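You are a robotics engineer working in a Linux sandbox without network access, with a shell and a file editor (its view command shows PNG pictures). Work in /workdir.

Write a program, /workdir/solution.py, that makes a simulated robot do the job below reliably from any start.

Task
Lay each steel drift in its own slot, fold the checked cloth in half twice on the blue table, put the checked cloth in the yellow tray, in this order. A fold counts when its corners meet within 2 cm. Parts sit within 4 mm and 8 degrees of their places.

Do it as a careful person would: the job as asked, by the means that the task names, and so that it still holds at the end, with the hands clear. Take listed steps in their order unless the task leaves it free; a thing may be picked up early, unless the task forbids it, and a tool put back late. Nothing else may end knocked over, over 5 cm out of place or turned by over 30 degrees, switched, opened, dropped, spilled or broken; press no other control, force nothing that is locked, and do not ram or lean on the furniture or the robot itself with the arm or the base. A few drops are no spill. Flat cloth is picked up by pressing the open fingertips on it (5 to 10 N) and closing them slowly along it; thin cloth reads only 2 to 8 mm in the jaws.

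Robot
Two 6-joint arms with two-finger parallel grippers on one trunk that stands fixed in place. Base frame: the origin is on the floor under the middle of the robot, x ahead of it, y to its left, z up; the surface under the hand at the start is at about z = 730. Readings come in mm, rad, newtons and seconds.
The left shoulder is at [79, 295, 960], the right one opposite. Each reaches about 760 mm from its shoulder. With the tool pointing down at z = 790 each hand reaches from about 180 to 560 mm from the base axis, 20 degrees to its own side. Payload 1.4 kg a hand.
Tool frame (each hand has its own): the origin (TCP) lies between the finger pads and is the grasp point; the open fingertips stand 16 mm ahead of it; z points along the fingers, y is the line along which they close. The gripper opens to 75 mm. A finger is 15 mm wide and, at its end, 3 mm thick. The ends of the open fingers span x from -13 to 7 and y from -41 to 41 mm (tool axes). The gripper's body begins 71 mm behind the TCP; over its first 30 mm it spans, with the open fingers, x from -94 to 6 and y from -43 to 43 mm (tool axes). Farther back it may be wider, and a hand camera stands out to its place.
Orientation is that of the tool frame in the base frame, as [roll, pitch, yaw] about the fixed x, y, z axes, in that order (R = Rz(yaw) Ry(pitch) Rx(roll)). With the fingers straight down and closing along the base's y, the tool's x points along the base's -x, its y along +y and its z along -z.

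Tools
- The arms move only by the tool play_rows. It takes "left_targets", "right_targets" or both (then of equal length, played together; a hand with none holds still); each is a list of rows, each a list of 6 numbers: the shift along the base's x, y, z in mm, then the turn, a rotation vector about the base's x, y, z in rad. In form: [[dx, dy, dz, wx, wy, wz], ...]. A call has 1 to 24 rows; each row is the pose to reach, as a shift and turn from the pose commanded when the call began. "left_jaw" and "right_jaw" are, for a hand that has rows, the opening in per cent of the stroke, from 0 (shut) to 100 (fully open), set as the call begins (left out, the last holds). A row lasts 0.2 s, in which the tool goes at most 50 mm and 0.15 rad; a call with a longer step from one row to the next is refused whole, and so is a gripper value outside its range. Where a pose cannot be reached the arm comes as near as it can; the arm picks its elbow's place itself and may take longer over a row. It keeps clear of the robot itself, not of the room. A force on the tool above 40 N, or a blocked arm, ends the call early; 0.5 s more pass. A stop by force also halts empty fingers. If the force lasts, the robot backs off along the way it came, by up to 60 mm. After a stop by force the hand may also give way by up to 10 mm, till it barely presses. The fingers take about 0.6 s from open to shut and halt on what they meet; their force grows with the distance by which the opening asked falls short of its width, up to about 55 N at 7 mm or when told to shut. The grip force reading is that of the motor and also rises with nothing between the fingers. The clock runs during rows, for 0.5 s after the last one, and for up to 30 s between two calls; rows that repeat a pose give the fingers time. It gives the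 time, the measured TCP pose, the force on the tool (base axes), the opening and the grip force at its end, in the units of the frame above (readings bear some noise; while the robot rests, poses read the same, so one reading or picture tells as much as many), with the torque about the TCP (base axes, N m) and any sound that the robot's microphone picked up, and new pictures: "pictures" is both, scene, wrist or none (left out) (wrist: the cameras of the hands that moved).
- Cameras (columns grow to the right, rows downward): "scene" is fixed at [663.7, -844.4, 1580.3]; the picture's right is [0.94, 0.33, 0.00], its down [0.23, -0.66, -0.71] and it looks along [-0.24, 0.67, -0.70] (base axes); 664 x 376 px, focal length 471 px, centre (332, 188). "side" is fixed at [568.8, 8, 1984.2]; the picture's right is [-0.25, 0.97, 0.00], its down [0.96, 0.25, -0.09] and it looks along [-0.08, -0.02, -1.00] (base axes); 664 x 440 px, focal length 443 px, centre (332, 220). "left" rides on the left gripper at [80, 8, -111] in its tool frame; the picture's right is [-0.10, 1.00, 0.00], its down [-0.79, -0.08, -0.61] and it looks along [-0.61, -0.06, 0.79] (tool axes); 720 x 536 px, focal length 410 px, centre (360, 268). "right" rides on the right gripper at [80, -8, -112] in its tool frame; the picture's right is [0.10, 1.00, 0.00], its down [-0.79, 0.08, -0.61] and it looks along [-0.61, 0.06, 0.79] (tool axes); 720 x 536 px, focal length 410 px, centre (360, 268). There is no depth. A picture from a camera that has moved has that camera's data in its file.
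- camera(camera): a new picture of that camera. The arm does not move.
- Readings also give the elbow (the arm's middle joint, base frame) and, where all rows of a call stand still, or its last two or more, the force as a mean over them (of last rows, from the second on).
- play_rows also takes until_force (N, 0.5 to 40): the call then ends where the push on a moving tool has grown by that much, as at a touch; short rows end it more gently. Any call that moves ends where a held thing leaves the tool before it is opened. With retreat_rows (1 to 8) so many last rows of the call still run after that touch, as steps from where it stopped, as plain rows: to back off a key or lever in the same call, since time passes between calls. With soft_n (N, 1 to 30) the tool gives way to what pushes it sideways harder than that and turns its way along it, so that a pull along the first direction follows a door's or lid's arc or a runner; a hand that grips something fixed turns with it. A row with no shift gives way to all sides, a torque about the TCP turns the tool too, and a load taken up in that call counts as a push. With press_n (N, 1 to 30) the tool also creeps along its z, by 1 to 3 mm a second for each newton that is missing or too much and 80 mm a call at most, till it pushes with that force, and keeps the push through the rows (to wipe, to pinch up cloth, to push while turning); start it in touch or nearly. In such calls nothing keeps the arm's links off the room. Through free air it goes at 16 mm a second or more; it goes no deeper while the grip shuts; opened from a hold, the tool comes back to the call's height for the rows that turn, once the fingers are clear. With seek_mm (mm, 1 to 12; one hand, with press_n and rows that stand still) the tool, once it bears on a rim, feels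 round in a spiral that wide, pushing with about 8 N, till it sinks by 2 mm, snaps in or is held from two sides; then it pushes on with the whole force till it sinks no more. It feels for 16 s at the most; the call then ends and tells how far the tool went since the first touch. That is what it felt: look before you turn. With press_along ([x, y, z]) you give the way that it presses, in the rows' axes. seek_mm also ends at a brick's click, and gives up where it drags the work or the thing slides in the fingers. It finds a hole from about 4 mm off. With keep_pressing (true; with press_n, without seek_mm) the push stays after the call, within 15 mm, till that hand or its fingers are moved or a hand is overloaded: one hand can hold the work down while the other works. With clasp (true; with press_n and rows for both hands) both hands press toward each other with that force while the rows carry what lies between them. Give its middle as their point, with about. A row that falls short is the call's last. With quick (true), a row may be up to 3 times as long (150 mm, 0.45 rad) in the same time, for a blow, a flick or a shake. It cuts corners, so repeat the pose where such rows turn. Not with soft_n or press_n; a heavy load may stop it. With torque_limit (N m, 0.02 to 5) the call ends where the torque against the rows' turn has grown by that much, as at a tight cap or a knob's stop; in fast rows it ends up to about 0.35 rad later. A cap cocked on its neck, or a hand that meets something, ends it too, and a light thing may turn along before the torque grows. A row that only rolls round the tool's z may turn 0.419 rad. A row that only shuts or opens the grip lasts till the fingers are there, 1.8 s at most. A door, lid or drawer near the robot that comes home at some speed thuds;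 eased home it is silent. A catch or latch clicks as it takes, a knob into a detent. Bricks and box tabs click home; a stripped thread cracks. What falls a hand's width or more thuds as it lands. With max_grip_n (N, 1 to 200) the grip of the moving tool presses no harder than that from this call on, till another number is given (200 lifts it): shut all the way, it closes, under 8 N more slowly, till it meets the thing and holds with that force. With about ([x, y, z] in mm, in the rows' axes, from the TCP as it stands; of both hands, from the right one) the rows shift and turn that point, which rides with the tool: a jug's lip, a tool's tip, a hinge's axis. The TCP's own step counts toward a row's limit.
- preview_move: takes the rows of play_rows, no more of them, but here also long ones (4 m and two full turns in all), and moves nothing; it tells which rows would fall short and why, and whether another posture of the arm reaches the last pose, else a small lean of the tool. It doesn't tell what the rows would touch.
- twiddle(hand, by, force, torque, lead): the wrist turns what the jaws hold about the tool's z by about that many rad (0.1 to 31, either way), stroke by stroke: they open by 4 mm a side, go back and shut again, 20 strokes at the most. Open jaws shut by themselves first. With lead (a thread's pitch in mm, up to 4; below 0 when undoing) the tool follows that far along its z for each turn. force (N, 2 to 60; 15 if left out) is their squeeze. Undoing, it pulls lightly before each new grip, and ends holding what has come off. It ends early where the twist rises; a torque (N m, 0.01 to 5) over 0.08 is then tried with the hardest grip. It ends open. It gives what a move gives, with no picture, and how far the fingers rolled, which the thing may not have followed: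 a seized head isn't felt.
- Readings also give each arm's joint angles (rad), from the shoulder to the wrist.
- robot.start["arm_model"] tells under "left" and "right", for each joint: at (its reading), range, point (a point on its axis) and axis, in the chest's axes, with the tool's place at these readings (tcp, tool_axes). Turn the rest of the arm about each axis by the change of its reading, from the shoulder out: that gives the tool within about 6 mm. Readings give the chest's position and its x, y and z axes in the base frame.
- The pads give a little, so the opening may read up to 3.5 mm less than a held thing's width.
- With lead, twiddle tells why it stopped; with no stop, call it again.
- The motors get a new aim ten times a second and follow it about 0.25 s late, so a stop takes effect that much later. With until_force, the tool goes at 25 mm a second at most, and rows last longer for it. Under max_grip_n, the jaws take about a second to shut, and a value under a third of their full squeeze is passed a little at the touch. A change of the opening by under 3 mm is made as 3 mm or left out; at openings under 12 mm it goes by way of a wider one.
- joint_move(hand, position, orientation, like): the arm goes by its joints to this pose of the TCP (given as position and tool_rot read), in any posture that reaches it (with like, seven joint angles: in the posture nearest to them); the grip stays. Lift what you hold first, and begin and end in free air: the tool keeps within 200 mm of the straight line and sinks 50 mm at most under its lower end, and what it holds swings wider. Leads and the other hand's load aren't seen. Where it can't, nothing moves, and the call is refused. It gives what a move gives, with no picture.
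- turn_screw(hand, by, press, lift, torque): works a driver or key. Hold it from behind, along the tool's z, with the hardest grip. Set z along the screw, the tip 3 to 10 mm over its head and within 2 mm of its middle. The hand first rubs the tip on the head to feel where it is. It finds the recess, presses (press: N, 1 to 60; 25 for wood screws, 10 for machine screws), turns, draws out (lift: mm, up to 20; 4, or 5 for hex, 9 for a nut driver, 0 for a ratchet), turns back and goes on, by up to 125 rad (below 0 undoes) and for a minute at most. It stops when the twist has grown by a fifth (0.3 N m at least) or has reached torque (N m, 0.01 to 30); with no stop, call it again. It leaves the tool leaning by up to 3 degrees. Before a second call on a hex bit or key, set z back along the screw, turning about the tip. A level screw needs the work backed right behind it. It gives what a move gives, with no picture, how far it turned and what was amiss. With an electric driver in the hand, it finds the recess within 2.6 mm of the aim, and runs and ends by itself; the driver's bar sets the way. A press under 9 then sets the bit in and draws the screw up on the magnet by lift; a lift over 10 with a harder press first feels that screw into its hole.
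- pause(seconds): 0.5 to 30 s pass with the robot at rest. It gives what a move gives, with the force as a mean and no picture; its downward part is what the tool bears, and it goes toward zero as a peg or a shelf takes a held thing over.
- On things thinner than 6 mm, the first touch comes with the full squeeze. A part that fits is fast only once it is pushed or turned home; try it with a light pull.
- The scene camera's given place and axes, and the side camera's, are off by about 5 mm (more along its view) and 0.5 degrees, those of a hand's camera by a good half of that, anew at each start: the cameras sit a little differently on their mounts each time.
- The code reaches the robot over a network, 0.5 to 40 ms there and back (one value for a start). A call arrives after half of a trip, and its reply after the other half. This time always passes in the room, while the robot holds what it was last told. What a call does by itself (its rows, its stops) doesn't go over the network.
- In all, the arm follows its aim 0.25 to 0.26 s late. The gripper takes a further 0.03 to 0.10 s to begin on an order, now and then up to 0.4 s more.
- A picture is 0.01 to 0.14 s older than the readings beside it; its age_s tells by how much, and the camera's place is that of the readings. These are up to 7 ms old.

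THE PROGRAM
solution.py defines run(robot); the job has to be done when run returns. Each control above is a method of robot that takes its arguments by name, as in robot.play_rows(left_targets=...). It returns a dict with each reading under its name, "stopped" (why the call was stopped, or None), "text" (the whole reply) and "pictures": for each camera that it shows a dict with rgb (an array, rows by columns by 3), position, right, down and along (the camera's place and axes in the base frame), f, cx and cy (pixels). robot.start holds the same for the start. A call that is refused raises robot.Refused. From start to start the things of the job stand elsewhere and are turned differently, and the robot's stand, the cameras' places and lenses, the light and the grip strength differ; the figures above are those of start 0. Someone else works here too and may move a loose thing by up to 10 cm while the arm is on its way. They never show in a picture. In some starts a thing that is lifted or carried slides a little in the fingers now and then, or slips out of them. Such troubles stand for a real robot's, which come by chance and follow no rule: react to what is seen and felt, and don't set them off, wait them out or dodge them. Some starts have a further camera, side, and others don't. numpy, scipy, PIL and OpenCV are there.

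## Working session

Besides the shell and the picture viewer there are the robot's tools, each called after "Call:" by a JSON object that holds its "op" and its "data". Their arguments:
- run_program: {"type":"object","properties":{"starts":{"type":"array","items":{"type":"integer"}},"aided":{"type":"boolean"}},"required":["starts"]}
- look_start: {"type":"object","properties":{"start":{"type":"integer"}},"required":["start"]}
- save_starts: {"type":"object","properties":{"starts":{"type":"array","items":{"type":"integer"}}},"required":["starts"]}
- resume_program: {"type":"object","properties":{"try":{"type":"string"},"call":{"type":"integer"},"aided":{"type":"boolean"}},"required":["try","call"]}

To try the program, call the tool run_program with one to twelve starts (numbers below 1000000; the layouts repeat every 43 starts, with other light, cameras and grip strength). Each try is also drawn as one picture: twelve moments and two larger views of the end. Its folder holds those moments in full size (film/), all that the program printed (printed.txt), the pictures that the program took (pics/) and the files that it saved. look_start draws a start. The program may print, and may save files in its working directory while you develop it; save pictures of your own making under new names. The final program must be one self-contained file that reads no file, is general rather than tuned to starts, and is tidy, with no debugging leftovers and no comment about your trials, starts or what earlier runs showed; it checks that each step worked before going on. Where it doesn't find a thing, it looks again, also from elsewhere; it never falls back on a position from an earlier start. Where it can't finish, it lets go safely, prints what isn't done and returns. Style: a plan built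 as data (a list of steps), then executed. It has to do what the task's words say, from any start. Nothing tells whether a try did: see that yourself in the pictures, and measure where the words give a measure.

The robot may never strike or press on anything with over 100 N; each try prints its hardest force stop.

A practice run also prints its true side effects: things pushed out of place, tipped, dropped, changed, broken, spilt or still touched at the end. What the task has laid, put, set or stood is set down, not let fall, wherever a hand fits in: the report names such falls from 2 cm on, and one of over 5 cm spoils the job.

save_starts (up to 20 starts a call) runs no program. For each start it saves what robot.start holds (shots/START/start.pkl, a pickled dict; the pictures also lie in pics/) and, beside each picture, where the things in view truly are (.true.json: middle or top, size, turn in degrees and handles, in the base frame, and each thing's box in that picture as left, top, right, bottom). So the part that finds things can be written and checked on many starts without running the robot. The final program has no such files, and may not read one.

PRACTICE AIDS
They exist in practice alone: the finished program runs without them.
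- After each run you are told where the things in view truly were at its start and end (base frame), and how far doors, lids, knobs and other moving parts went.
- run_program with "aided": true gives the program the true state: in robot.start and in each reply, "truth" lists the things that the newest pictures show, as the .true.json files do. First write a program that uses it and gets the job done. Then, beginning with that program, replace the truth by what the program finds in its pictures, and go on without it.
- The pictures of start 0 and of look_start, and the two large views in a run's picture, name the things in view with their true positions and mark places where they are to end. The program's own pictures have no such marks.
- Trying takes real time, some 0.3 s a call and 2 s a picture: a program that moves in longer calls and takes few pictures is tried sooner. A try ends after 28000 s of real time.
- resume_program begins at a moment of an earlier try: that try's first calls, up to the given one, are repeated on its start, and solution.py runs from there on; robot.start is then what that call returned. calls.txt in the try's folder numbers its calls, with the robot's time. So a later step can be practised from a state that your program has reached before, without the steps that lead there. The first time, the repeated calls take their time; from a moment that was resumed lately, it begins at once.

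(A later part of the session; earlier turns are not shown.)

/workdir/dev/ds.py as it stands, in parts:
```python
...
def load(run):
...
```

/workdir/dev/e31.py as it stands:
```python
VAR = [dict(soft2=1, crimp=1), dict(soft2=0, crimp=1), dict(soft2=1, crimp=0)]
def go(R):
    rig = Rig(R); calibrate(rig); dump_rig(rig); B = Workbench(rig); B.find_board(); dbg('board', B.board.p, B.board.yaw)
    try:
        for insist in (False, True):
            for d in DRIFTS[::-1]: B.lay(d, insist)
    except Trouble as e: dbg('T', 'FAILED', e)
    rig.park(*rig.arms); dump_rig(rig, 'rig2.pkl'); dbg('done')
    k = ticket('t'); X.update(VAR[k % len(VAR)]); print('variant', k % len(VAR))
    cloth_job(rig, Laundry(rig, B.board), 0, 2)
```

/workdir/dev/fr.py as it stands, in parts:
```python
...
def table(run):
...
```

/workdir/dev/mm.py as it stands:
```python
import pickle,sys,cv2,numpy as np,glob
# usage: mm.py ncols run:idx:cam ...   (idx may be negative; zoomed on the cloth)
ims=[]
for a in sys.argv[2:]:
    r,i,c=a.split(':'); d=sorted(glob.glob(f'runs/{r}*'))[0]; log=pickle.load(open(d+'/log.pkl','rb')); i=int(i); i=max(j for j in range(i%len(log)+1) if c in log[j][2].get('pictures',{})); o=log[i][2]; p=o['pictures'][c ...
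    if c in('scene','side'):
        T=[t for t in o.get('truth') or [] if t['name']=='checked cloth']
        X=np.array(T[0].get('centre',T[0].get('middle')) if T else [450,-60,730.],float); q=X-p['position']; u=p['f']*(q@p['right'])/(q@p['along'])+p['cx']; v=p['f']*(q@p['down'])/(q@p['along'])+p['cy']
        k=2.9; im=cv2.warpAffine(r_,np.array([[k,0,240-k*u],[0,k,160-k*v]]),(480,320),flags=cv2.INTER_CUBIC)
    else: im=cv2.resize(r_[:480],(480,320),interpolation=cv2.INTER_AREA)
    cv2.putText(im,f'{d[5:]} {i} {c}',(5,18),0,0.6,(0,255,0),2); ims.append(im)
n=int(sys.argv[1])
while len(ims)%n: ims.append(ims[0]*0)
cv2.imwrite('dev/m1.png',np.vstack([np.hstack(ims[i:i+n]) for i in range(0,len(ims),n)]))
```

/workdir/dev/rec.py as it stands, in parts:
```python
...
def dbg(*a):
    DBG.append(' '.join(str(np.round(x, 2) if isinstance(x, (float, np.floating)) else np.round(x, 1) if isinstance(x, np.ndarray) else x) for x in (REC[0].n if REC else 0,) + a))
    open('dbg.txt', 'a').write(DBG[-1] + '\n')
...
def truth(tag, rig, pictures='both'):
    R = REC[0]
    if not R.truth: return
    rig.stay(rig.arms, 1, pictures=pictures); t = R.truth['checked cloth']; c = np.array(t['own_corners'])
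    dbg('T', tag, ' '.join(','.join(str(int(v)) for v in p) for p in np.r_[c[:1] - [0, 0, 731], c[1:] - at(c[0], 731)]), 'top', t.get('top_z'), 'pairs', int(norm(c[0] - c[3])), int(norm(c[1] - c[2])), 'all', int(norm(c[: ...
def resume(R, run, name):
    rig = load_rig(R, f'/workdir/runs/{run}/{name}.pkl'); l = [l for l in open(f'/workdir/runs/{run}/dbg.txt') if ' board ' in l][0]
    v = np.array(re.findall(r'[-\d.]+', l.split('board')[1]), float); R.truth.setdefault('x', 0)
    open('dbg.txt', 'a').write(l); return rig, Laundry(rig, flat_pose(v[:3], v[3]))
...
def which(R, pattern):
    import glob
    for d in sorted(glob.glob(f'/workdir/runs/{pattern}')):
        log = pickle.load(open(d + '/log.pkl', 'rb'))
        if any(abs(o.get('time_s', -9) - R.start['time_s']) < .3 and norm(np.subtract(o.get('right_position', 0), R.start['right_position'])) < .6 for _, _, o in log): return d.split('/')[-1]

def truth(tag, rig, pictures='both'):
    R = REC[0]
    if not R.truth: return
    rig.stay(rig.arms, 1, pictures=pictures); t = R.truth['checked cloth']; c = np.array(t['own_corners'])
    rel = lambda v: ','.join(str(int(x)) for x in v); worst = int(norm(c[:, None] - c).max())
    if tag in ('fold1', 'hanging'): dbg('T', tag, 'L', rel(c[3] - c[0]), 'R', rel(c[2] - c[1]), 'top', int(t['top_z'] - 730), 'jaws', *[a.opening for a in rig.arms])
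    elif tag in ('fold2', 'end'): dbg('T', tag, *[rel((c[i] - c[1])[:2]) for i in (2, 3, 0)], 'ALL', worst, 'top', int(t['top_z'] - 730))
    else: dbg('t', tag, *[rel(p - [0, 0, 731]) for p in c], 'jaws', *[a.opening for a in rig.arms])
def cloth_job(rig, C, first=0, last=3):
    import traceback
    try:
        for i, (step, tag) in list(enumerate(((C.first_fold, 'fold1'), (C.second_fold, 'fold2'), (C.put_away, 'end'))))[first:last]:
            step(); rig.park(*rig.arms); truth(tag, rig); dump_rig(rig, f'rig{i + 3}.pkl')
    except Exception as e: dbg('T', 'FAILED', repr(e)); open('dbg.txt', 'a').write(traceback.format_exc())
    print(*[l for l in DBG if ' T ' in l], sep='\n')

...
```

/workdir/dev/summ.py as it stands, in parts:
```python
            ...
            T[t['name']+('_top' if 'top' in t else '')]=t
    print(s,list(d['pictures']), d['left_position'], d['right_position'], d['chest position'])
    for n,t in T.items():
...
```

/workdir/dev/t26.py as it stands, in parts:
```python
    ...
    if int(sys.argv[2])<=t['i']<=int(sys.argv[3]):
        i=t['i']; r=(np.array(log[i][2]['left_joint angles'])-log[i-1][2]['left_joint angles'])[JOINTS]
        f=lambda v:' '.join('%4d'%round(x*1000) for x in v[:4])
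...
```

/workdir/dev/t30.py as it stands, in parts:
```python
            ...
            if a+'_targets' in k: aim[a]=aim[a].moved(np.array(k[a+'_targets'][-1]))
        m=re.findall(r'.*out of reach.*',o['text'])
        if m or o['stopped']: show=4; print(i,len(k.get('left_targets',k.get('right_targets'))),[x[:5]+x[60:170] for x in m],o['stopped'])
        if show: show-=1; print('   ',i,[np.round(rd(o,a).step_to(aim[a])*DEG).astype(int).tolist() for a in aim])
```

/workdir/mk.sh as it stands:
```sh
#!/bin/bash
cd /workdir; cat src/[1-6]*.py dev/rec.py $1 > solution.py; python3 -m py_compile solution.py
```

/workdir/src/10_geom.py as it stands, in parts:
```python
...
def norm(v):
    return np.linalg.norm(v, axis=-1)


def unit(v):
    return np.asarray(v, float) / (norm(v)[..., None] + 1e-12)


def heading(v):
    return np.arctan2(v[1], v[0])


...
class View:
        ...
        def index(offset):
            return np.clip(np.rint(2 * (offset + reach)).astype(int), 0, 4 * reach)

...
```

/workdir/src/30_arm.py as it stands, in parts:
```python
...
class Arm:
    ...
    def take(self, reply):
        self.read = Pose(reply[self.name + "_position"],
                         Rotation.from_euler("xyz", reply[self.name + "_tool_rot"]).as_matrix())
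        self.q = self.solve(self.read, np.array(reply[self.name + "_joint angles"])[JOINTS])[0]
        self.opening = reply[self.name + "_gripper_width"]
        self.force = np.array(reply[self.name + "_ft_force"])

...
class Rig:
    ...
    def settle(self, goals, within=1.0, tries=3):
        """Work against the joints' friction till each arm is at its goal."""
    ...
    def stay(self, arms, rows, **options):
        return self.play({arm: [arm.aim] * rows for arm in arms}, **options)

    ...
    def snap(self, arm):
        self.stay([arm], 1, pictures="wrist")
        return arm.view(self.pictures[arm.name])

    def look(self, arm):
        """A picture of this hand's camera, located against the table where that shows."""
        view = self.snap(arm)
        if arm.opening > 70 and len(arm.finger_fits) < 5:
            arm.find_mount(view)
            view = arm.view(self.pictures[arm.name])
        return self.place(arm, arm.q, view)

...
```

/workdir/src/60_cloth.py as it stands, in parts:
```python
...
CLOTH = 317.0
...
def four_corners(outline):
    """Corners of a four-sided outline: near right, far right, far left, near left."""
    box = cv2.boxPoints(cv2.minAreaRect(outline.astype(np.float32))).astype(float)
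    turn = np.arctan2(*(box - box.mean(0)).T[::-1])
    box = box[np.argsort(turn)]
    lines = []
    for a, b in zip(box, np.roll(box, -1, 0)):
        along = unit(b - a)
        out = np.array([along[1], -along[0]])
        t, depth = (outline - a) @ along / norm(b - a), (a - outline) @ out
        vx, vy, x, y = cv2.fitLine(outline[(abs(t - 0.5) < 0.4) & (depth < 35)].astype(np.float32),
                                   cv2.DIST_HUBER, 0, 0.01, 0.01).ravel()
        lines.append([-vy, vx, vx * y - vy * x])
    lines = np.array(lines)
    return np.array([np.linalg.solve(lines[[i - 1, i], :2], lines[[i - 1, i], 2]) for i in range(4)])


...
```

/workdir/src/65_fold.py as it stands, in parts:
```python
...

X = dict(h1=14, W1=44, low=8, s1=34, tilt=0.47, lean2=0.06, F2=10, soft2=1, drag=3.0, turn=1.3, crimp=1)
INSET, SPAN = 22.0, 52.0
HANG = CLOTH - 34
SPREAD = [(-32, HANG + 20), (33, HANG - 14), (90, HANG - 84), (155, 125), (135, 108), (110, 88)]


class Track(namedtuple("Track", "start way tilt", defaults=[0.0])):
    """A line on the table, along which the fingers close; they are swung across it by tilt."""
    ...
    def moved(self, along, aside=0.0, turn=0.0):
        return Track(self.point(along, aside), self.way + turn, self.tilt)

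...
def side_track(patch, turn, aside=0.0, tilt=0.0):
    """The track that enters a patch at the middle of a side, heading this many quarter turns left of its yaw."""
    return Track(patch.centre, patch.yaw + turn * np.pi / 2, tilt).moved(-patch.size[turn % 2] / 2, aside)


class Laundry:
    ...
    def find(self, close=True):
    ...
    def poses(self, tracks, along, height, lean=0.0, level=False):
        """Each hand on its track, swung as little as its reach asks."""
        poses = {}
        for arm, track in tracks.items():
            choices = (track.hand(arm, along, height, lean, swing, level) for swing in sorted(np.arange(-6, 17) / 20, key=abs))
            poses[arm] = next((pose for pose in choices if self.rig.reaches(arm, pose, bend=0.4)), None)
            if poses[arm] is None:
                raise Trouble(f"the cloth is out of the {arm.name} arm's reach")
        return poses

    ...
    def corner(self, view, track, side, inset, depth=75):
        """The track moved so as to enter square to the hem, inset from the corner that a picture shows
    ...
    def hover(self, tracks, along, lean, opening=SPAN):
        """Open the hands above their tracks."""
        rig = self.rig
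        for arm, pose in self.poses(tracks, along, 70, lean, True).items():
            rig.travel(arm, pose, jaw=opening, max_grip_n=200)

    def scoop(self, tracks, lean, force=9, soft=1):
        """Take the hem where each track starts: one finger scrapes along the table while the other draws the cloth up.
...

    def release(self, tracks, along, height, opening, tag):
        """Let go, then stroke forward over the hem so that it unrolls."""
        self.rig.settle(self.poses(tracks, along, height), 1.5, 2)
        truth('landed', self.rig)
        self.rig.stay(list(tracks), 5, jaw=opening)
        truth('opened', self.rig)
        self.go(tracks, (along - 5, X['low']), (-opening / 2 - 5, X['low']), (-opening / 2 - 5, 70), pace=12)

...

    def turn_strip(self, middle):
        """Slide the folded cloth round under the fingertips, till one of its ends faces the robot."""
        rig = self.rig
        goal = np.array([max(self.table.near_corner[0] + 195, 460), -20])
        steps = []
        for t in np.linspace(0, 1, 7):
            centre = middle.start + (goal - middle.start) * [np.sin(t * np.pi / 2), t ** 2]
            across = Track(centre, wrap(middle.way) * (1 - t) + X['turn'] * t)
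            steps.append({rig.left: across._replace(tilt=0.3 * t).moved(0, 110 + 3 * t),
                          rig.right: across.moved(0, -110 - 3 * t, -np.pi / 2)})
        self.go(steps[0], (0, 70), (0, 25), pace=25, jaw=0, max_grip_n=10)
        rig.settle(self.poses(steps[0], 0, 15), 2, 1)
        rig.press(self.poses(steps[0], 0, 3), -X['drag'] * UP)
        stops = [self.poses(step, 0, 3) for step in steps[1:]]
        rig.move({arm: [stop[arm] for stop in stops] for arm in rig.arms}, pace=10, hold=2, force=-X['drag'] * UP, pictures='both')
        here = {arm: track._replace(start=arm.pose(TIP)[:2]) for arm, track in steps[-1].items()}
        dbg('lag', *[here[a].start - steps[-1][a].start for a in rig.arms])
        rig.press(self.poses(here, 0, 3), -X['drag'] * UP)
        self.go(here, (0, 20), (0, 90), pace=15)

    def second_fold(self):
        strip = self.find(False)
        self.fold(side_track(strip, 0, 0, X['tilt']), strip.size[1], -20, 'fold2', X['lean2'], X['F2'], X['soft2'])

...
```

View /workdir/dev/m1.png

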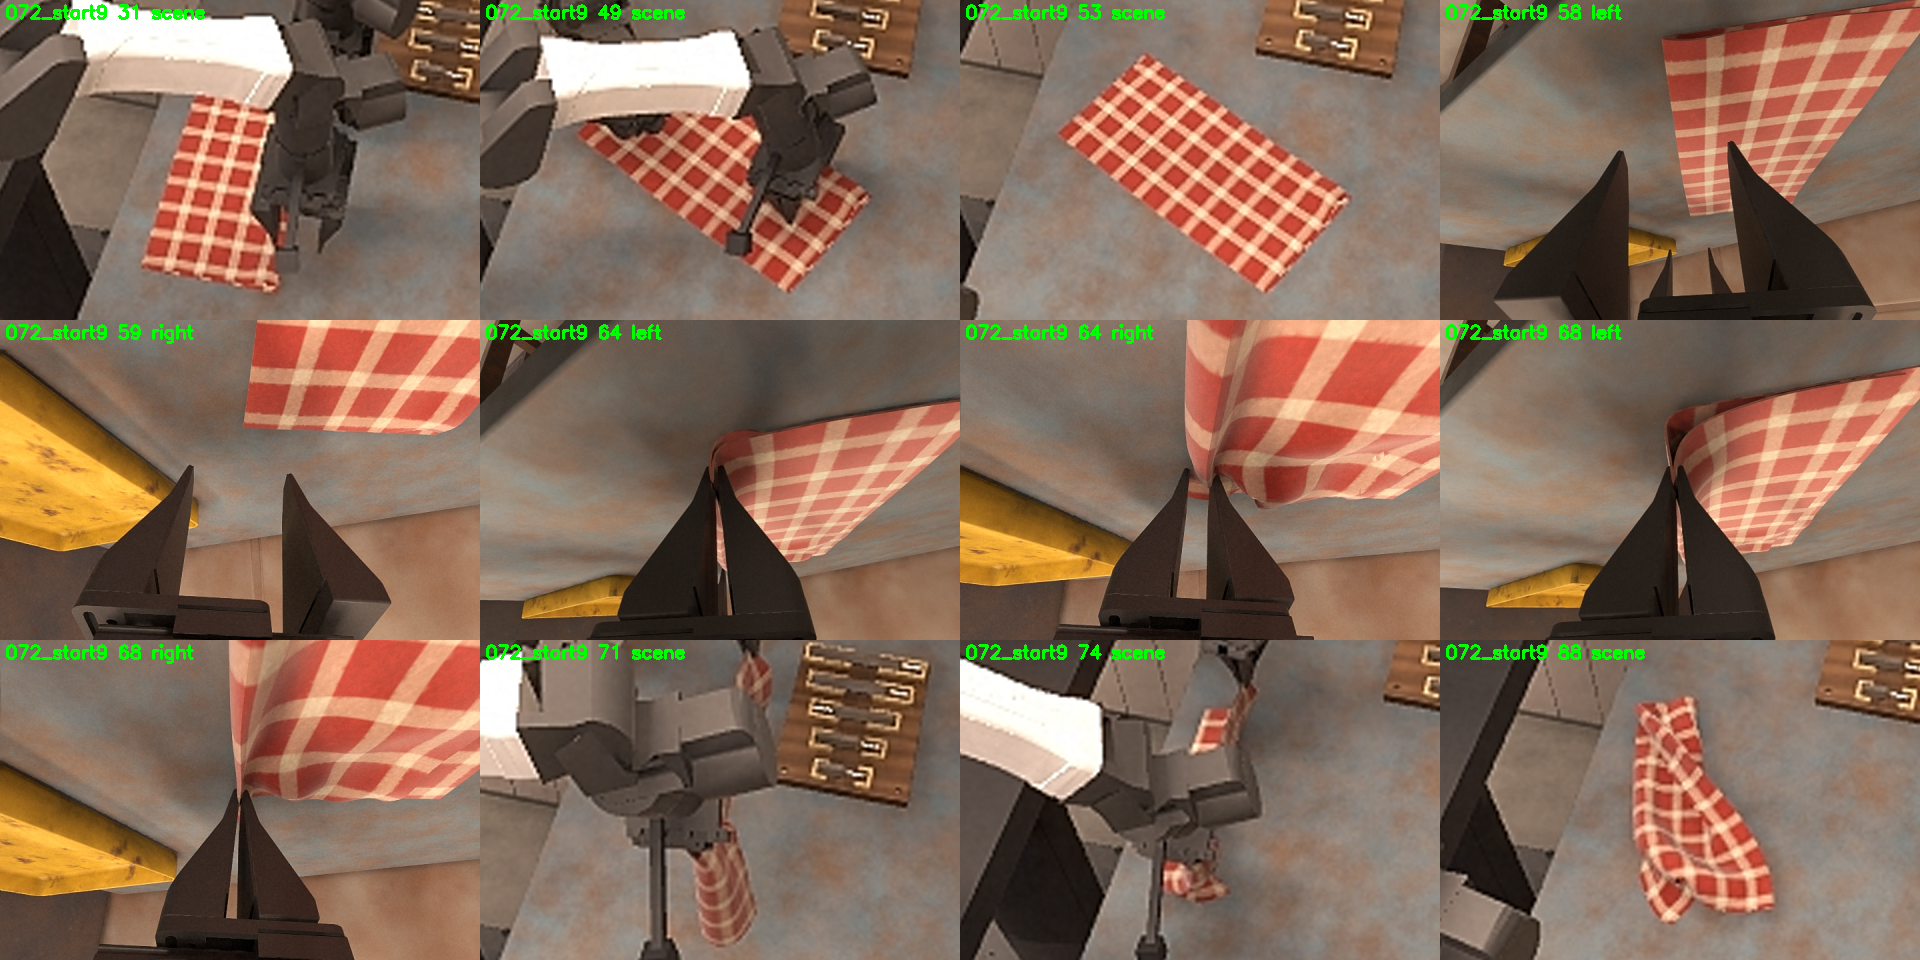

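```bash
cd /workdir; python3 - <<'E'
import pickle,re
log=pickle.load(open('/workdir/runs/072_start9/log.pkl','rb'))
for i in (41,48,79): print(i, re.findall(r'.*out of reach.*',log[i][2]['text']))
for i in (47,48,49,62,63): o=log[i][2]; print(i,len(log[i][1].get('left_targets')),o['left_position'],o['left_joint angles'],o['left_ft_force'],o['right_position'],o['right_joint angles'])
s=open('src/60_cloth.py').read()
s=s.replace("""    turn = np.arctan2(*(box - box.mean(0)).T[::-1])
    box = box[np.argsort(turn)]
""","""    box = box[np.argsort(np.arctan2(*(box - box.mean(0)).T[::-1]))]
    box = np.roll(box, -unit(np.roll(box, -1, 0) - box)[:, 0].argmax(), 0)
""")
open('src/60_cloth.py','w').write(s)
s=open('src/65_fold.py').read()
s=s.replace("crimp=1)","crimp=0)")
open('src/65_fold.py','w').write(s)
E
cat > dev/e33.py <<'E'
def go(R):
    rig, C = resume(R, '072_start9', 'rig3')
    for a in rig.arms: a.take(R.start); a.aim = a.read
    cloth_job(rig, C, 1, 2)
E
./mk.sh dev/e33.py; cat runs/072_start9/calls.txt | sed -n '1,3p;50,56p' | cut -c1-150; wc -l runs/072_start9/calls.txt
```

```text
41 ['left hand out of reach, approached as far as the arm can: row 2 (row 2: the arm would meet the other arm; short by 14.0 mm and 0.017 rad)', 'right hand out of reach, approached as far as the arm can: row 2 (row 2: the arm would meet the other arm; short by 13.0 mm and 0.017 rad)']
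48 ["right hand out of reach, approached as far as the arm can: row 5 (row 5: the arm can't take that pose from this posture; short by 3.0 mm and 0.035 rad)"]
79 ["left hand out of reach, approached as far as the arm can: row 1 (row 1: the arm would meet the robot's body; short by 10.0 mm and 0.017 rad)"]
47 24 [350.1, 64.5, 748.2] [0.672, 0.7, 0.0, 1.847, 0.431, 1.593, 0.164] [-0.3, 0.0, 0.5] [545.4, -61.9, 749.6] [0.489, 1.358, 0.0, 0.543, 1.044, 1.531, -0.583]
48 7 [345.5, 21.2, 746.3] [0.782, 0.742, 0.0, 1.773, 0.435, 1.719, 0.518] [0.5, 0.0, 0.9] [562.0, -52.8, 749.1] [0.504, 1.463, 0.0, 0.339, 1.115, 1.536, -0.808]
49 2 [345.1, 21.3, 745.8] [0.782, 0.749, 0.0, 1.766, 0.443, 1.721, 0.522] [-0.6, 0.7, 5.8] [561.8, -52.6, 747.4] [0.513, 1.456, 0.0, 0.36, 1.105, 1.56, -0.833]
62 2 [318.4, 22.1, 756.3] [0.876, 0.581, 0.0, 2.054, 0.159, 1.787, 0.365] [0.0, 0.3, -1.5] [545.7, -113.3, 747.2] [0.401, 1.009, 0.0, 1.274, 0.517, 1.862, 0.784]
63 6 [311.7, 28.2, 743.8] [0.88, 0.609, 0.0, 2.066, 0.152, 1.787, 0.367] [-0.5, 0.4, 0.6] [546.1, -115.9, 747.5] [0.4, 1.011, 0.0, 1.269, 0.524, 1.869, 0.782]
1 2.6 s play_rows
2 2.7 s camera
3 4.9 s play_rows
50 99.0 s play_rows
51 101.1 s play_rows
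52 101.9 s play_rows
53 103.9 s play_rows
54 104.7 s play_rows
55 113.5 s play_rows
56 114.2 s play_rows
253 runs/072_start9/calls.txt
```

```bash
cd /workdir; sed -i 's/self.rig.reaches(arm, pose, bend=0.4)/self.rig.reaches(arm, pose)/' src/65_fold.py; ./mk.sh dev/e33.py
```

```text
(no output)
```

Call:
{"op": "resume_program", "data": {"try": "072_start9", "call": 218, "aided": true}}

```text
start 9: the program ran to its end; ended at 468 s after 32 calls; force stops 0; side effects: none; picture: runs/073_start9/film.png
truly, at the start (base frame, mm): long drift middle [384.0, 300.0, 738.0], turned -101.0 degrees; medium drift middle [305.0, 194.0, 738.0], turned -117.0 degrees; short drift middle [472.0, 433.0, 738.0], turned -145.0 degrees; stubby drift middle [292.0, 394.0, 738.0], turned -49.0 degrees; tiny drift middle [446.0, 224.0, 738.0], turned -64.0 degrees; checked cloth middle [485.0, -35.0, 731.0], its own corners [[312.0, 103.0, 731.0], [350.0, -210.0, 731.0], [662.0, -173.0, 731.0], [625.0, 141.0, 731.0]], 100% lying open; blue table top [545.0, 35.0, 730.0], turned -90.0 degrees; yellow tray top [568.0, -346.0, 734.0], turned -90.0 degrees
truly, at the end (base frame, mm): long drift middle [579.0, 386.0, 754.0], turned 0.0 degrees; medium drift middle [579.0, 337.0, 754.0], turned 0.0 degrees; short drift middle [580.0, 290.0, 754.0], turned -179.0 degrees; stubby drift middle [579.0, 242.0, 754.0], turned 0.0 degrees; tiny drift middle [579.0, 194.0, 754.0], turned 0.0 degrees; checked cloth middle [400.0, -16.0, 735.0], its own corners [[484.0, 52.0, 741.0], [470.0, 55.0, 731.0], [453.0, 60.0, 731.0], [476.0, 55.0, 741.0]], 28% lying open; blue table top [545.0, 35.0, 730.0], turned -90.0 degrees; yellow tray top [568.0, -346.0, 734.0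], turned -90.0 degrees; yellow tray middle [568.0, -346.0, 745.0], turned -90.0 degrees
15 T scoop 4.8 5.5 jaws 3.6 3.2
32 T fold2 8,-3,0 -6,0,-10 -23,5,-10 ALL 33 top 20
```

```bash
cd /workdir; cut -c1-130 runs/073_start9/dbg.txt | tail -22;  python3 dev/mm.py 4 073_start9:11:left 073_start9:11:right 073_start9:15:left 073_start9:15:right 073_start9:18:scene 073_start9:22:left 073_start9:23:right 073_start9:26:left 073_start9:26:right 073_start9:28:left 073_start9:28:right 073_start9:32:scene
```

```text
26 board [589.3 285.5 746. ] -0.01
2 cloth [471.4   1.4] -0.49 [317.4 160.1] 1.01
5 corner 30.55 414.04 [ 0.2 -2.9] 0.0
6 corner 29.4 433.3 [1.1 1.1] 0.0
6 near [ 0.2 -2.9] [1.1 1.1] 112.05
15 T scoop 4.8 5.5 jaws 3.6 3.2
15 at 22.98 19.61
18 t hang 480,48,315 501,50,37 475,51,23 482,55,308 jaws 3.5 3.4
21 t spread 340,44,100 446,63,0 429,67,0 340,51,95 jaws 3.4 3.4
22 corner 138.83 18.42 [-4.9 -3.2] 0.11
23 corner 105.81 337.05 [6.8 9.9] 0.15
23 bottom [-4.9 -3.2] [6.8 9.9] 99.56 111.9
27 t landed 413,43,29 452,60,0 434,63,0 413,51,23 jaws 3.4 3.4
29 t opened 413,51,34 452,60,0 434,64,0 411,53,36 jaws 43.4 43.4
32 T fold2 8,-3,0 -6,0,-10 -23,5,-10 ALL 33 top 20
```

View /workdir/dev/m1.png

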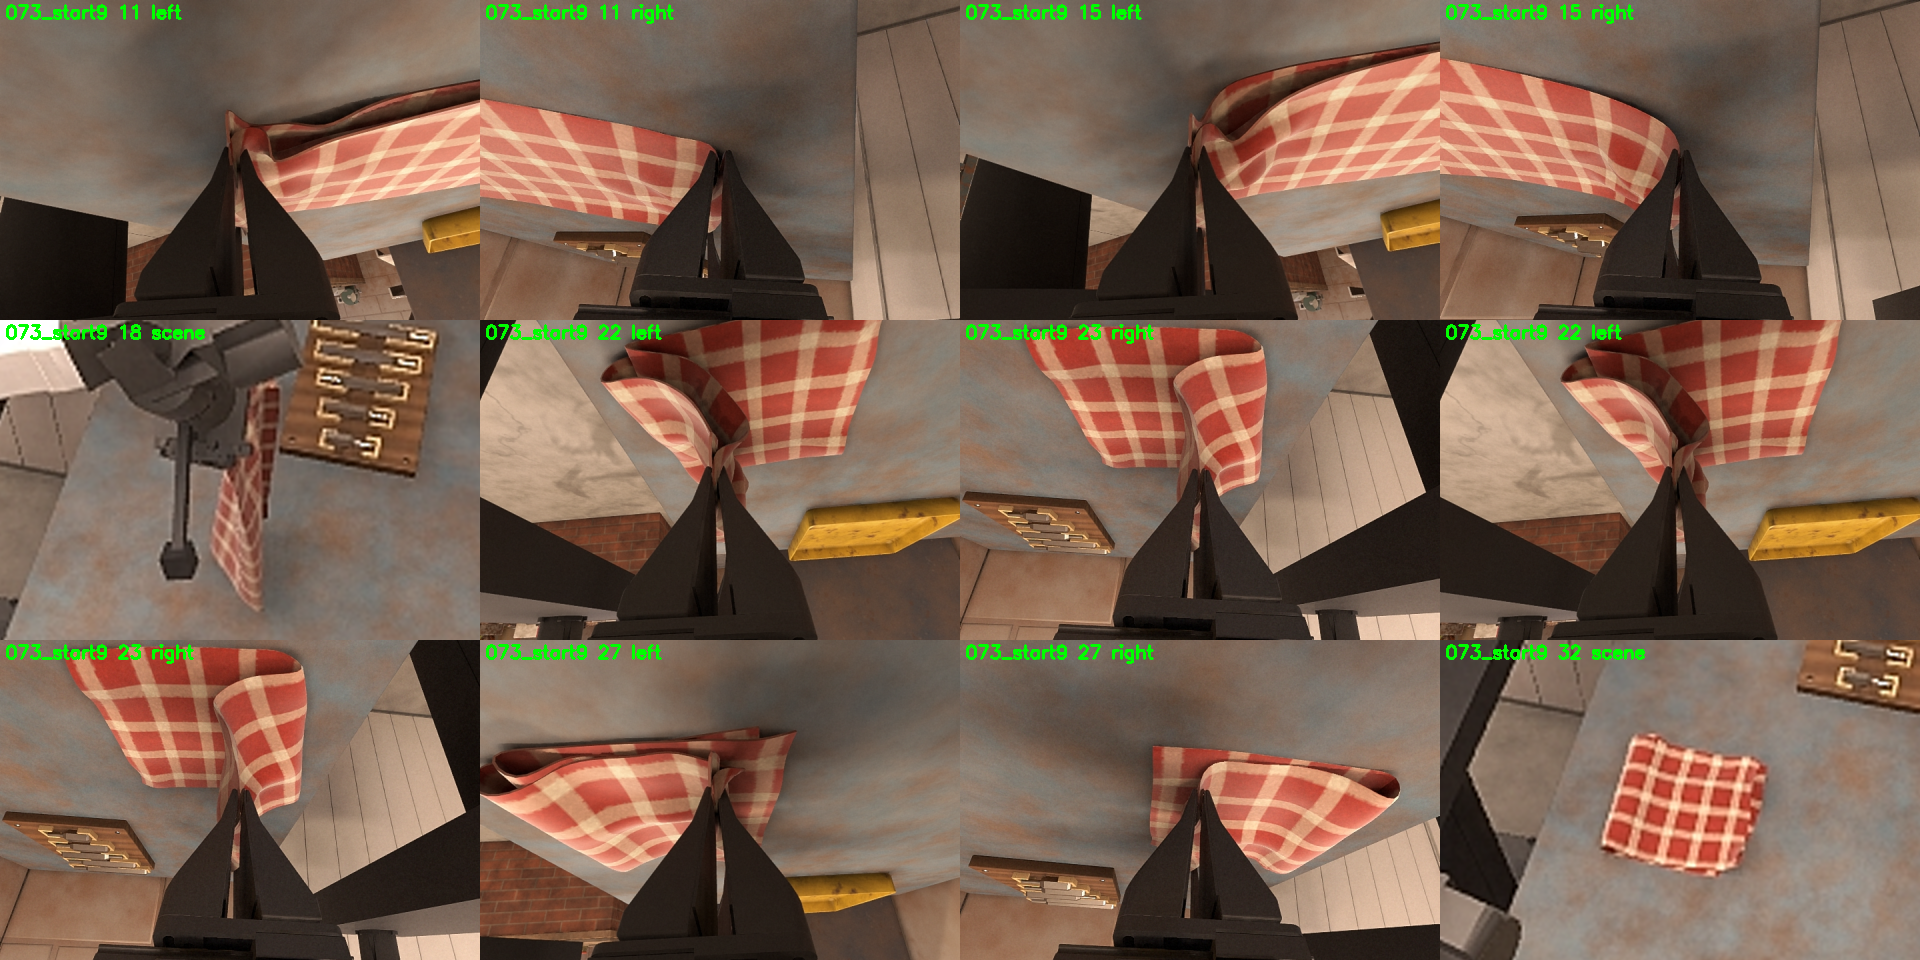

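```bash
cd /workdir; python3 - <<'E'
s=open('src/65_fold.py').read()
a=s.index("    def release(self"); b=s.index("    def turn_strip")
s=s[:a]+'''    def release(self, tracks, along, height, opening, low):
        """Let go, then stroke forward over the hem so that it unrolls."""
        self.rig.settle(self.poses(tracks, along, height), 1.5, 2)
        truth('landed', self.rig)
        self.rig.stay(list(tracks), 5, jaw=opening)
        truth('opened', self.rig)
        self.go(tracks, (along - 5, low), (-opening / 2 - 5, low), (-opening / 2 - 5, 70), pace=12)

    def fold(self, edge, width, short, low, *grip):
        rig = self.rig
        tracks = {arm: edge.moved(0, arm.side * (width / 2 - INSET)) for arm in rig.arms}
        self.hover(tracks, 0, grip[0])
        seen = {arm: self.corner(rig.look(arm), track, arm.side, INSET)._replace(way=track.way) for arm, track in tracks.items()}
        dbg('near', *[seen[a].start - tracks[a].start for a in rig.arms], norm(seen[rig.left].start - seen[rig.right].start))
        held = self.scoop(seen, *grip)
        left, right = (held[arm].start for arm in rig.arms)
        half, edge = norm(left - right) / 2 + 2, edge._replace(start=(left + right) / 2)
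        back = min((max(self.table.near_corner[0] + 40, 290) - min(left[0], right[0])) / np.cos(edge.way), 15)
        held = {arm: edge.moved(0, arm.side * half) for arm in rig.arms}
        self.go(held, (back / 2, 95), (back, X['high']), hold=1)
        truth('high', rig)
        hem = edge.moved(back + X['pulled'], 0, np.pi)
        bed = {arm: hem.moved(0, -arm.side * half) for arm in rig.arms}
        self.go(bed, (135, 125), (105, 90), hold=1)
        truth('spread', rig)
        seen = {arm: self.corner(rig.snap(arm), track, -arm.side, INSET, 60) for arm, track in bed.items()}
        dbg('bottom', *[seen[a].start - bed[a].start for a in rig.arms], norm(seen[rig.left].start - seen[rig.right].start), 2 * half)
        left, right = (seen[arm].start for arm in rig.arms)
        hem = Track((left + right) / 2, heading(left - right) + np.pi / 2, edge.tilt)
        bed = {arm: hem.moved(0, -arm.side * half) for arm in rig.arms}
        self.go(bed, (short + 30, 55), (short + 5, 25), (short, low + 6), pace=12, hold=1)
        self.release(bed, short, low + 6, X['W1'], low)
        return hem

    def first_fold(self):
        hem = self.fold(side_track(self.find(False), 0), CLOTH, X['s1'], 8, 0.02)
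        truth('fold1', self.rig)
        self.turn_strip(hem.moved(CLOTH / 4, 0, np.pi))

'''+s[b:]
s=s.replace("self.fold(side_track(strip, 0, 0, X['tilt']), strip.size[1], -20, 'fold2', X['lean2'], X['F2'], X['soft2'])","self.fold(side_track(strip, 0, 0, X['tilt']), strip.size[1], X['s2'], X['low2'], X['lean2'], X['F2'], X['soft2'])")
s=s.replace("X = dict(h1=14, W1=44, low=8, s1=34,","X = dict(W1=44, low2=13, s1=34, s2=42, high=170, pulled=175,")
s=s.replace("HANG = CLOTH - 34\nSPREAD = [(-32, HANG + 20), (33, HANG - 14), (90, HANG - 84), (155, 125), (135, 108), (110, 88)]\n","")
open('src/65_fold.py','w').write(s)
s=open('dev/e31.py').read()
s=s.replace("VAR = [dict(soft2=1, crimp=1), dict(soft2=0, crimp=1), dict(soft2=1, crimp=0)]","VAR = [dict()]")
open('dev/e31.py','w').write(s)
E
./mk.sh dev/e31.py
```

```text
(no output)
```

Call:
{"op": "run_program", "data": {"starts": [12,14,15,20,33,3], "aided": true}}

```text
start 12: the program ran to its end; ended at 445 s after 222 calls; force stops 0; side effects: none; picture: runs/074_start12/film.png
truly, at the start (base frame, mm): long drift middle [437.0, 168.0, 738.0], turned -92.0 degrees; medium drift middle [354.0, 342.0, 738.0], turned -85.0 degrees; short drift middle [444.0, 367.0, 738.0], turned -108.0 degrees; stubby drift middle [500.0, 348.0, 738.0], turned 96.0 degrees; tiny drift middle [512.0, 120.0, 738.0], turned -132.0 degrees; checked cloth middle [602.0, -88.0, 731.0], its own corners [[433.0, 55.0, 731.0], [459.0, -252.0, 731.0], [774.0, -231.0, 731.0], [747.0, 83.0, 731.0]], 100% lying open; blue table top [595.0, -15.0, 730.0], turned -90.0 degrees; yellow tray top [562.0, -370.0, 734.0], turned -92.0 degrees; yellow tray middle [562.0, -370.0, 745.0], turned -92.0 degrees
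truly, at the end (base frame, mm): long drift middle [629.0, 336.0, 754.0], turned 0.0 degrees; medium drift middle [629.0, 287.0, 754.0], turned 180.0 degrees; short drift middle [629.0, 240.0, 754.0], turned -180.0 degrees; stubby drift middle [629.0, 192.0, 754.0], turned 0.0 degrees; tiny drift middle [629.0, 145.0, 754.0], turned 0.0 degrees; checked cloth middle [507.0, -4.0, 737.0], its own corners [[602.0, 56.0, 733.0], [593.0, 75.0, 731.0], [604.0, 41.0, 731.0], [429.0, -7.0, 750.0]], 27% lying open; blue table top [595.0, -15.0, 730.0], turned -90.0 degrees; yellow tray top [562.0, -370.0, 734.0], turned -92.0 degrees; yellow tray middle [562.0, -370.0, 745.0], turned -92.0 degrees
truly, parts that move: door turns from 0 (shut) to 100 (open) degrees: 0 at the start, 0 to 0 on the way, 0 at the end
variant 0
169 T scoop 2.4 24.0 jaws 1.8 1.8
183 T fold1 L 14,-6,18 R 12,22,10 top 25
192 T fold1 L 10,11,18 R -13,21,10 top 23
207 T scoop 8.1 14.7 jaws 1.8 2.1
222 T fold2 173,63,-17 164,82,-19 175,48,-19 ALL 184 top 30

start 14: the program ran to its end; ended at 389 s after 228 calls; force stops 0; side effects: none; picture: runs/074_start14/film.png
truly, at the start (base frame, mm): long drift middle [292.0, 326.0, 738.0], turned -84.0 degrees; medium drift middle [240.0, 157.0, 738.0], turned -91.0 degrees; short drift middle [402.0, 254.0, 738.0], turned -83.0 degrees; stubby drift middle [400.0, 408.0, 738.0], turned 25.0 degrees; tiny drift middle [241.0, 299.0, 738.0], turned 101.0 degrees; checked cloth middle [441.0, -49.0, 731.0], its own corners [[266.0, 87.0, 731.0], [308.0, -225.0, 731.0], [619.0, -184.0, 731.0], [579.0, 128.0, 731.0]], 100% lying open; blue table top [495.0, 35.0, 730.0], turned -90.0 degrees; yellow tray top [374.0, -344.0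, 734.0], turned -95.0 degrees; yellow tray middle [374.0, -344.0, 745.0], turned -95.0 degrees
truly, at the end (base frame, mm): long drift middle [529.0, 385.0, 754.0], turned 0.0 degrees; medium drift middle [529.0, 338.0, 754.0], turned 0.0 degrees; short drift middle [529.0, 290.0, 754.0], turned 0.0 degrees; stubby drift middle [529.0, 242.0, 754.0], turned 0.0 degrees; tiny drift middle [529.0, 195.0, 754.0], turned 0.0 degrees; checked cloth middle [429.0, -14.0, 736.0], its own corners [[532.0, 30.0, 731.0], [511.0, 39.0, 733.0], [512.0, 45.0, 731.0], [498.0, 47.0, 736.0]], 28% lying open; blue table top [495.0, 35.0, 730.0], turned -90.0 degrees; yellow tray top [374.0, -344.0, 734.0], turned -95.0 degrees; yellow tray middle [374.0, -344.0, 745.0], turned -95.0 degrees
variant 0
177 T scoop 3.0 2.4 jaws 2.4 2.1
190 T fold1 L -1,-7,2 R -8,3,2 top 16
198 T fold1 L 6,-5,2 R -6,-4,2 top 15
213 T scoop 5.1 12.9 jaws 2.1 2.4
228 T fold2 34,-17,-5 13,-8,-3 14,-2,-5 ALL 38 top 36

start 15: the program ran to its end; ended at 407 s after 223 calls; force stops 0; side effects: none; picture: runs/074_start15/film.png
truly, at the start (base frame, mm): long drift middle [309.0, 207.0, 738.0], turned -90.0 degrees; medium drift middle [432.0, 151.0, 738.0], turned 84.0 degrees; short drift middle [485.0, 90.0, 738.0], turned -90.0 degrees; stubby drift middle [552.0, 370.0, 738.0], turned -169.0 degrees; tiny drift middle [386.0, 50.0, 738.0], turned -167.0 degrees; checked cloth middle [574.0, -138.0, 731.0], its own corners [[404.0, 4.0, 731.0], [435.0, -310.0, 731.0], [747.0, -280.0, 731.0], [718.0, 34.0, 731.0]], 100% lying open; blue table top [595.0, -65.0, 730.0], turned -90.0 degrees; yellow tray top [439.0, -448.0, 734.0], turned -93.0 degrees; yellow tray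 middle [439.0, -448.0, 745.0], turned -93.0 degrees
truly, at the end (base frame, mm): long drift middle [629.0, 286.0, 754.0], turned 0.0 degrees; medium drift middle [629.0, 239.0, 754.0], turned 0.0 degrees; short drift middle [629.0, 190.0, 754.0], turned 1.0 degrees; stubby drift middle [629.0, 141.0, 754.0], turned -178.0 degrees; tiny drift middle [629.0, 94.0, 754.0], turned 180.0 degrees; checked cloth middle [488.0, 12.0, 735.0], its own corners [[596.0, 37.0, 733.0], [596.0, 41.0, 733.0], [599.0, 40.0, 731.0], [420.0, -4.0, 746.0]], 27% lying open; blue table top [595.0, -65.0, 730.0], turned -90.0 degrees; yellow tray top [439.0, -448.0, 734.0], turned -93.0 degrees; yellow tray middle [439.0, -448.0, 745.0], turned -93.0 degrees; door middle [-149.0, 472.0, 999.0], turned to 0.0 degrees (shut 0.0, open 100.0)
truly, parts that move: door turns from 0 (shut) to 100 (open) degrees: 0 at the start, 0 to 0 on the way, 0 at the end
variant 0
172 T scoop 2.9 2.9 jaws 2.2 2.2
184 T fold1 L -1,-2,2 R 1,2,3 top 8
193 T fold1 L -1,1,2 R -2,1,3 top 8
208 T scoop 2.9 16.2 jaws 2.4 10.4
223 T fold2 176,41,-13 176,45,-13 179,44,-15 ALL 184 top 31

start 20: the program ran to its end; ended at 427 s after 236 calls; force stops 0; side effects: none; picture: runs/074_start20/film.png
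truly, at the start (base frame, mm): long drift middle [435.0, 348.0, 738.0], turned -90.0 degrees; medium drift middle [336.0, 382.0, 738.0], turned -89.0 degrees; short drift middle [396.0, 190.0, 738.0], turned 171.0 degrees; stubby drift middle [479.0, 509.0, 738.0], turned 40.0 degrees; tiny drift middle [482.0, 251.0, 738.0], turned 84.0 degrees; checked cloth middle [485.0, 15.0, 731.0], its own corners [[312.0, 153.0, 731.0], [350.0, -160.0, 731.0], [662.0, -123.0, 731.0], [625.0, 191.0, 731.0]], 100% lying open; blue table top [545.0, 85.0, 730.0], turned -90.0 degrees; yellow tray top [602.0, -293.0, 734.0], turned -91.0 degrees
truly, at the end (base frame, mm): long drift middle [579.0, 435.0, 754.0], turned 0.0 degrees; medium drift middle [579.0, 388.0, 754.0], turned 1.0 degrees; short drift middle [579.0, 339.0, 754.0], turned 180.0 degrees; stubby drift middle [579.0, 291.0, 754.0], turned 0.0 degrees; tiny drift middle [579.0, 243.0, 754.0], turned 0.0 degrees; checked cloth middle [425.0, 8.0, 736.0], its own corners [[529.0, 39.0, 731.0], [512.0, 56.0, 733.0], [515.0, 57.0, 731.0], [506.0, 57.0, 742.0]], 28% lying open; blue table top [545.0, 85.0, 730.0], turned -90.0 degrees; yellow tray top [602.0, -293.0, 734.0], turned -91.0 degrees; yellow tray middle [602.0, -293.0, 745.0], turned -91.0 degrees
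variant 0
186 T scoop 2.9 2.9 jaws 2.2 2.2
198 T fold1 L 0,-8,2 R -2,3,3 top 7
207 T fold1 L 7,-4,2 R -3,0,3 top 7
221 T scoop 9.4 14.0 jaws 2.2 2.9
236 T fold2 23,-18,-11 6,-1,-9 9,0,-11 ALL 31 top 29

start 33: the program ran to its end; ended at 536 s after 301 calls; force stops 0; side effects: none; picture: runs/074_start33/film.png
truly, at the start (base frame, mm): long drift middle [395.0, 266.0, 738.0], turned -91.0 degrees; medium drift middle [386.0, 436.0, 738.0], turned 67.0 degrees; short drift middle [496.0, 245.0, 738.0], turned -88.0 degrees; stubby drift middle [335.0, 284.0, 738.0], turned 84.0 degrees; tiny drift middle [487.0, 463.0, 738.0], turned -118.0 degrees; checked cloth middle [586.0, 34.0, 731.0], its own corners [[435.0, 196.0, 731.0], [427.0, -120.0, 731.0], [740.0, -128.0, 731.0], [750.0, 187.0, 731.0]], 100% lying open; blue table top [595.0, 85.0, 730.0], turned -90.0 degrees; yellow tray top [474.0, -305.0, 734.0], turned -86.0 degrees; yellow tray middle [474.0, -305.0, 745.0], turned -86.0 degrees
truly, at the end (base frame, mm): long drift middle [629.0, 436.0, 754.0], turned 0.0 degrees; medium drift middle [629.0, 387.0, 754.0], turned 0.0 degrees; short drift middle [629.0, 340.0, 754.0], turned 0.0 degrees; stubby drift middle [629.0, 291.0, 754.0], turned 0.0 degrees; tiny drift middle [631.0, 243.0, 754.0], turned -180.0 degrees; checked cloth middle [470.0, -10.0, 737.0], its own corners [[578.0, 34.0, 734.0], [543.0, 85.0, 736.0], [547.0, 84.0, 731.0], [382.0, -93.0, 731.0]], 31% lying open; blue table top [595.0, 85.0, 730.0], turned -90.0 degrees; yellow tray top [474.0, -305.0, 734.0], turned -86.0 degrees; yellow tray middle [474.0, -305.0, 745.0], turned -86.0 degrees
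  STOP 106 stopped in row 6 (left hand): the held thing left the tool; the commanded pose is now the measured one
  STOP 125 stopped in row 4 (left hand): the held thing left the tool; the commanded pose is now the measured one
  STOP 138 stopped in row 4 (left hand): the held thing left the tool; the commanded pose is now the measured one
  STOP 202 stopped in row 11 (left hand): the held thing left the tool; the commanded pose is now the measured one
variant 0
249 T scoop 3.1 2.9 jaws 2.6 2.3
263 T fold1 L -1,1,1 R 2,4,6 top 7
272 T fold1 L -2,-1,1 R -3,2,6 top 7
287 T scoop 2.6 11.4 jaws 1.8 2.3
301 T fold2 196,127,3 161,178,5 165,177,0 ALL 241 top 28

start 3: the program ran to its end; ended at 453 s after 242 calls; force stops 0; side effects: none; picture: runs/074_start3/film.png
truly, at the start (base frame, mm): long drift middle [367.0, 248.0, 738.0], turned 93.0 degrees; medium drift middle [320.0, 302.0, 738.0], turned -84.0 degrees; short drift middle [415.0, 275.0, 738.0], turned -85.0 degrees; stubby drift middle [533.0, 467.0, 738.0], turned -60.0 degrees; tiny drift middle [438.0, 168.0, 738.0], turned -88.0 degrees; checked cloth middle [435.0, -31.0, 731.0], its own corners [[257.0, 101.0, 731.0], [307.0, -211.0, 731.0], [617.0, -162.0, 731.0], [568.0, 150.0, 731.0]], 100% lying open; blue table top [545.0, 35.0, 730.0], turned -90.0 degrees; yellow tray top [479.0, -329.0, 734.0], turned -90.0 degrees; yellow tray middle [479.0, -329.0, 745.0], turned -90.0 degrees
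truly, at the end (base frame, mm): long drift middle [579.0, 386.0, 754.0], turned 0.0 degrees; medium drift middle [579.0, 338.0, 754.0], turned 0.0 degrees; short drift middle [579.0, 290.0, 754.0], turned 0.0 degrees; stubby drift middle [579.0, 242.0, 754.0], turned 180.0 degrees; tiny drift middle [579.0, 194.0, 754.0], turned 0.0 degrees; checked cloth middle [429.0, 9.0, 738.0], its own corners [[507.0, 20.0, 774.0], [515.0, 66.0, 735.0], [519.0, 67.0, 731.0], [486.0, 65.0, 737.0]], 26% lying open; blue table top [545.0, 35.0, 730.0], turned -90.0 degrees; yellow tray top [479.0, -329.0, 734.0], turned -90.0 degrees; yellow tray middle [479.0, -329.0, 745.0], turned -90.0 degrees
variant 0
193 T scoop 3.1 2.8 jaws 2.2 2.2
205 T fold1 L 1,-5,2 R -2,4,4 top 8
213 T fold1 L 5,-2,2 R -4,0,4 top 8
228 T scoop 3.1 14.9 jaws 2.2 1.9
242 T fold2 21,-45,37 29,1,-2 33,2,-6 ALL 64 top 46
```

```bash
cd /workdir; grep -h -E "cloth|near|bottom|lag| at " runs/074_start{15,20,3}/dbg.txt | cut -c1-90; python3 dev/mm.py 5 074_start15:203:left 074_start15:204:left 074_start15:208:left 074_start15:204:right 074_start15:208:right 074_start20:216:left 074_start20:217:left 074_start20:221:left 074_start20:217:right 074_start20:221:right 074_start3:223:left 074_start3:224:left 074_start3:228:left 074_start3:224:right 074_start3:228:right; python3 -c "
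import cv2; im=cv2.imread('dev/m1.png'); cv2.imwrite('dev/m1.png',cv2.resize(im,None,fx=.8,fy=.8,interpolation=cv2.INTER_AREA))"
```

```text
159 cloth [ 582.1 -137.6] 0.09 [318.9 310.6] 1.01
163 near [ 2.6 -2.4] [ 3.7 -1. ] 271.69
172 at 24.6 27.48
178 bottom [-12.4  -4.8] [-11.1  -5.5] 279.77 278.96
189 lag [ 7.2 -7. ] [ 1.9 -5.2]
195 cloth [526.1   2.2] -0.5 [318.3 158.4] 1.01
199 near [ 1.9 -5.1] [ 1.3 -0.1] 110.37
208 at 23.39 19.5
214 bottom [-3.  -1.6] [ 9.  -2.5] 110.52 114.9
175 cloth [485.9  11.6] 0.12 [315.7 307.2] 1.01
179 near [ 6.  -6.1] [4.2 2.2] 264.51
186 at 24.14 21.95
192 bottom [-14.5  -3.7] [-12.8  -1.2] 270.54 272.79
203 lag [-1.4  5.9] [-4.8 -5. ]
209 cloth [458.9 -13.6] -0.34 [306.4 162.7] 1.0
213 near [-0.6  4. ] [-5.6 11.5] 113.59
221 at 20.17 18.08
227 bottom [ -0.7 -10.9] [1.3 0.1] 110.24 121.25
181 cloth [449.4 -30.8] 0.14 [317.2 309.1] 1.01
185 near [ 3.1 -6.3] [4.  1.4] 265.59
193 at 24.59 23.36
199 bottom [-8.6 -6.8] [-8.8 -3. ] 270.92 274.66
209 lag [2.1 5.5] [-3.3 -4. ]
215 cloth [475.1 -13.9] -0.37 [318.3 160.8] 1.01
219 near [ 1.6 -4.4] [ 1.6 -0.1] 112.79
228 at 22.11 17.13
234 bottom [-1.3 -0.5] [19.7 15.5] 97.86 119.41
```

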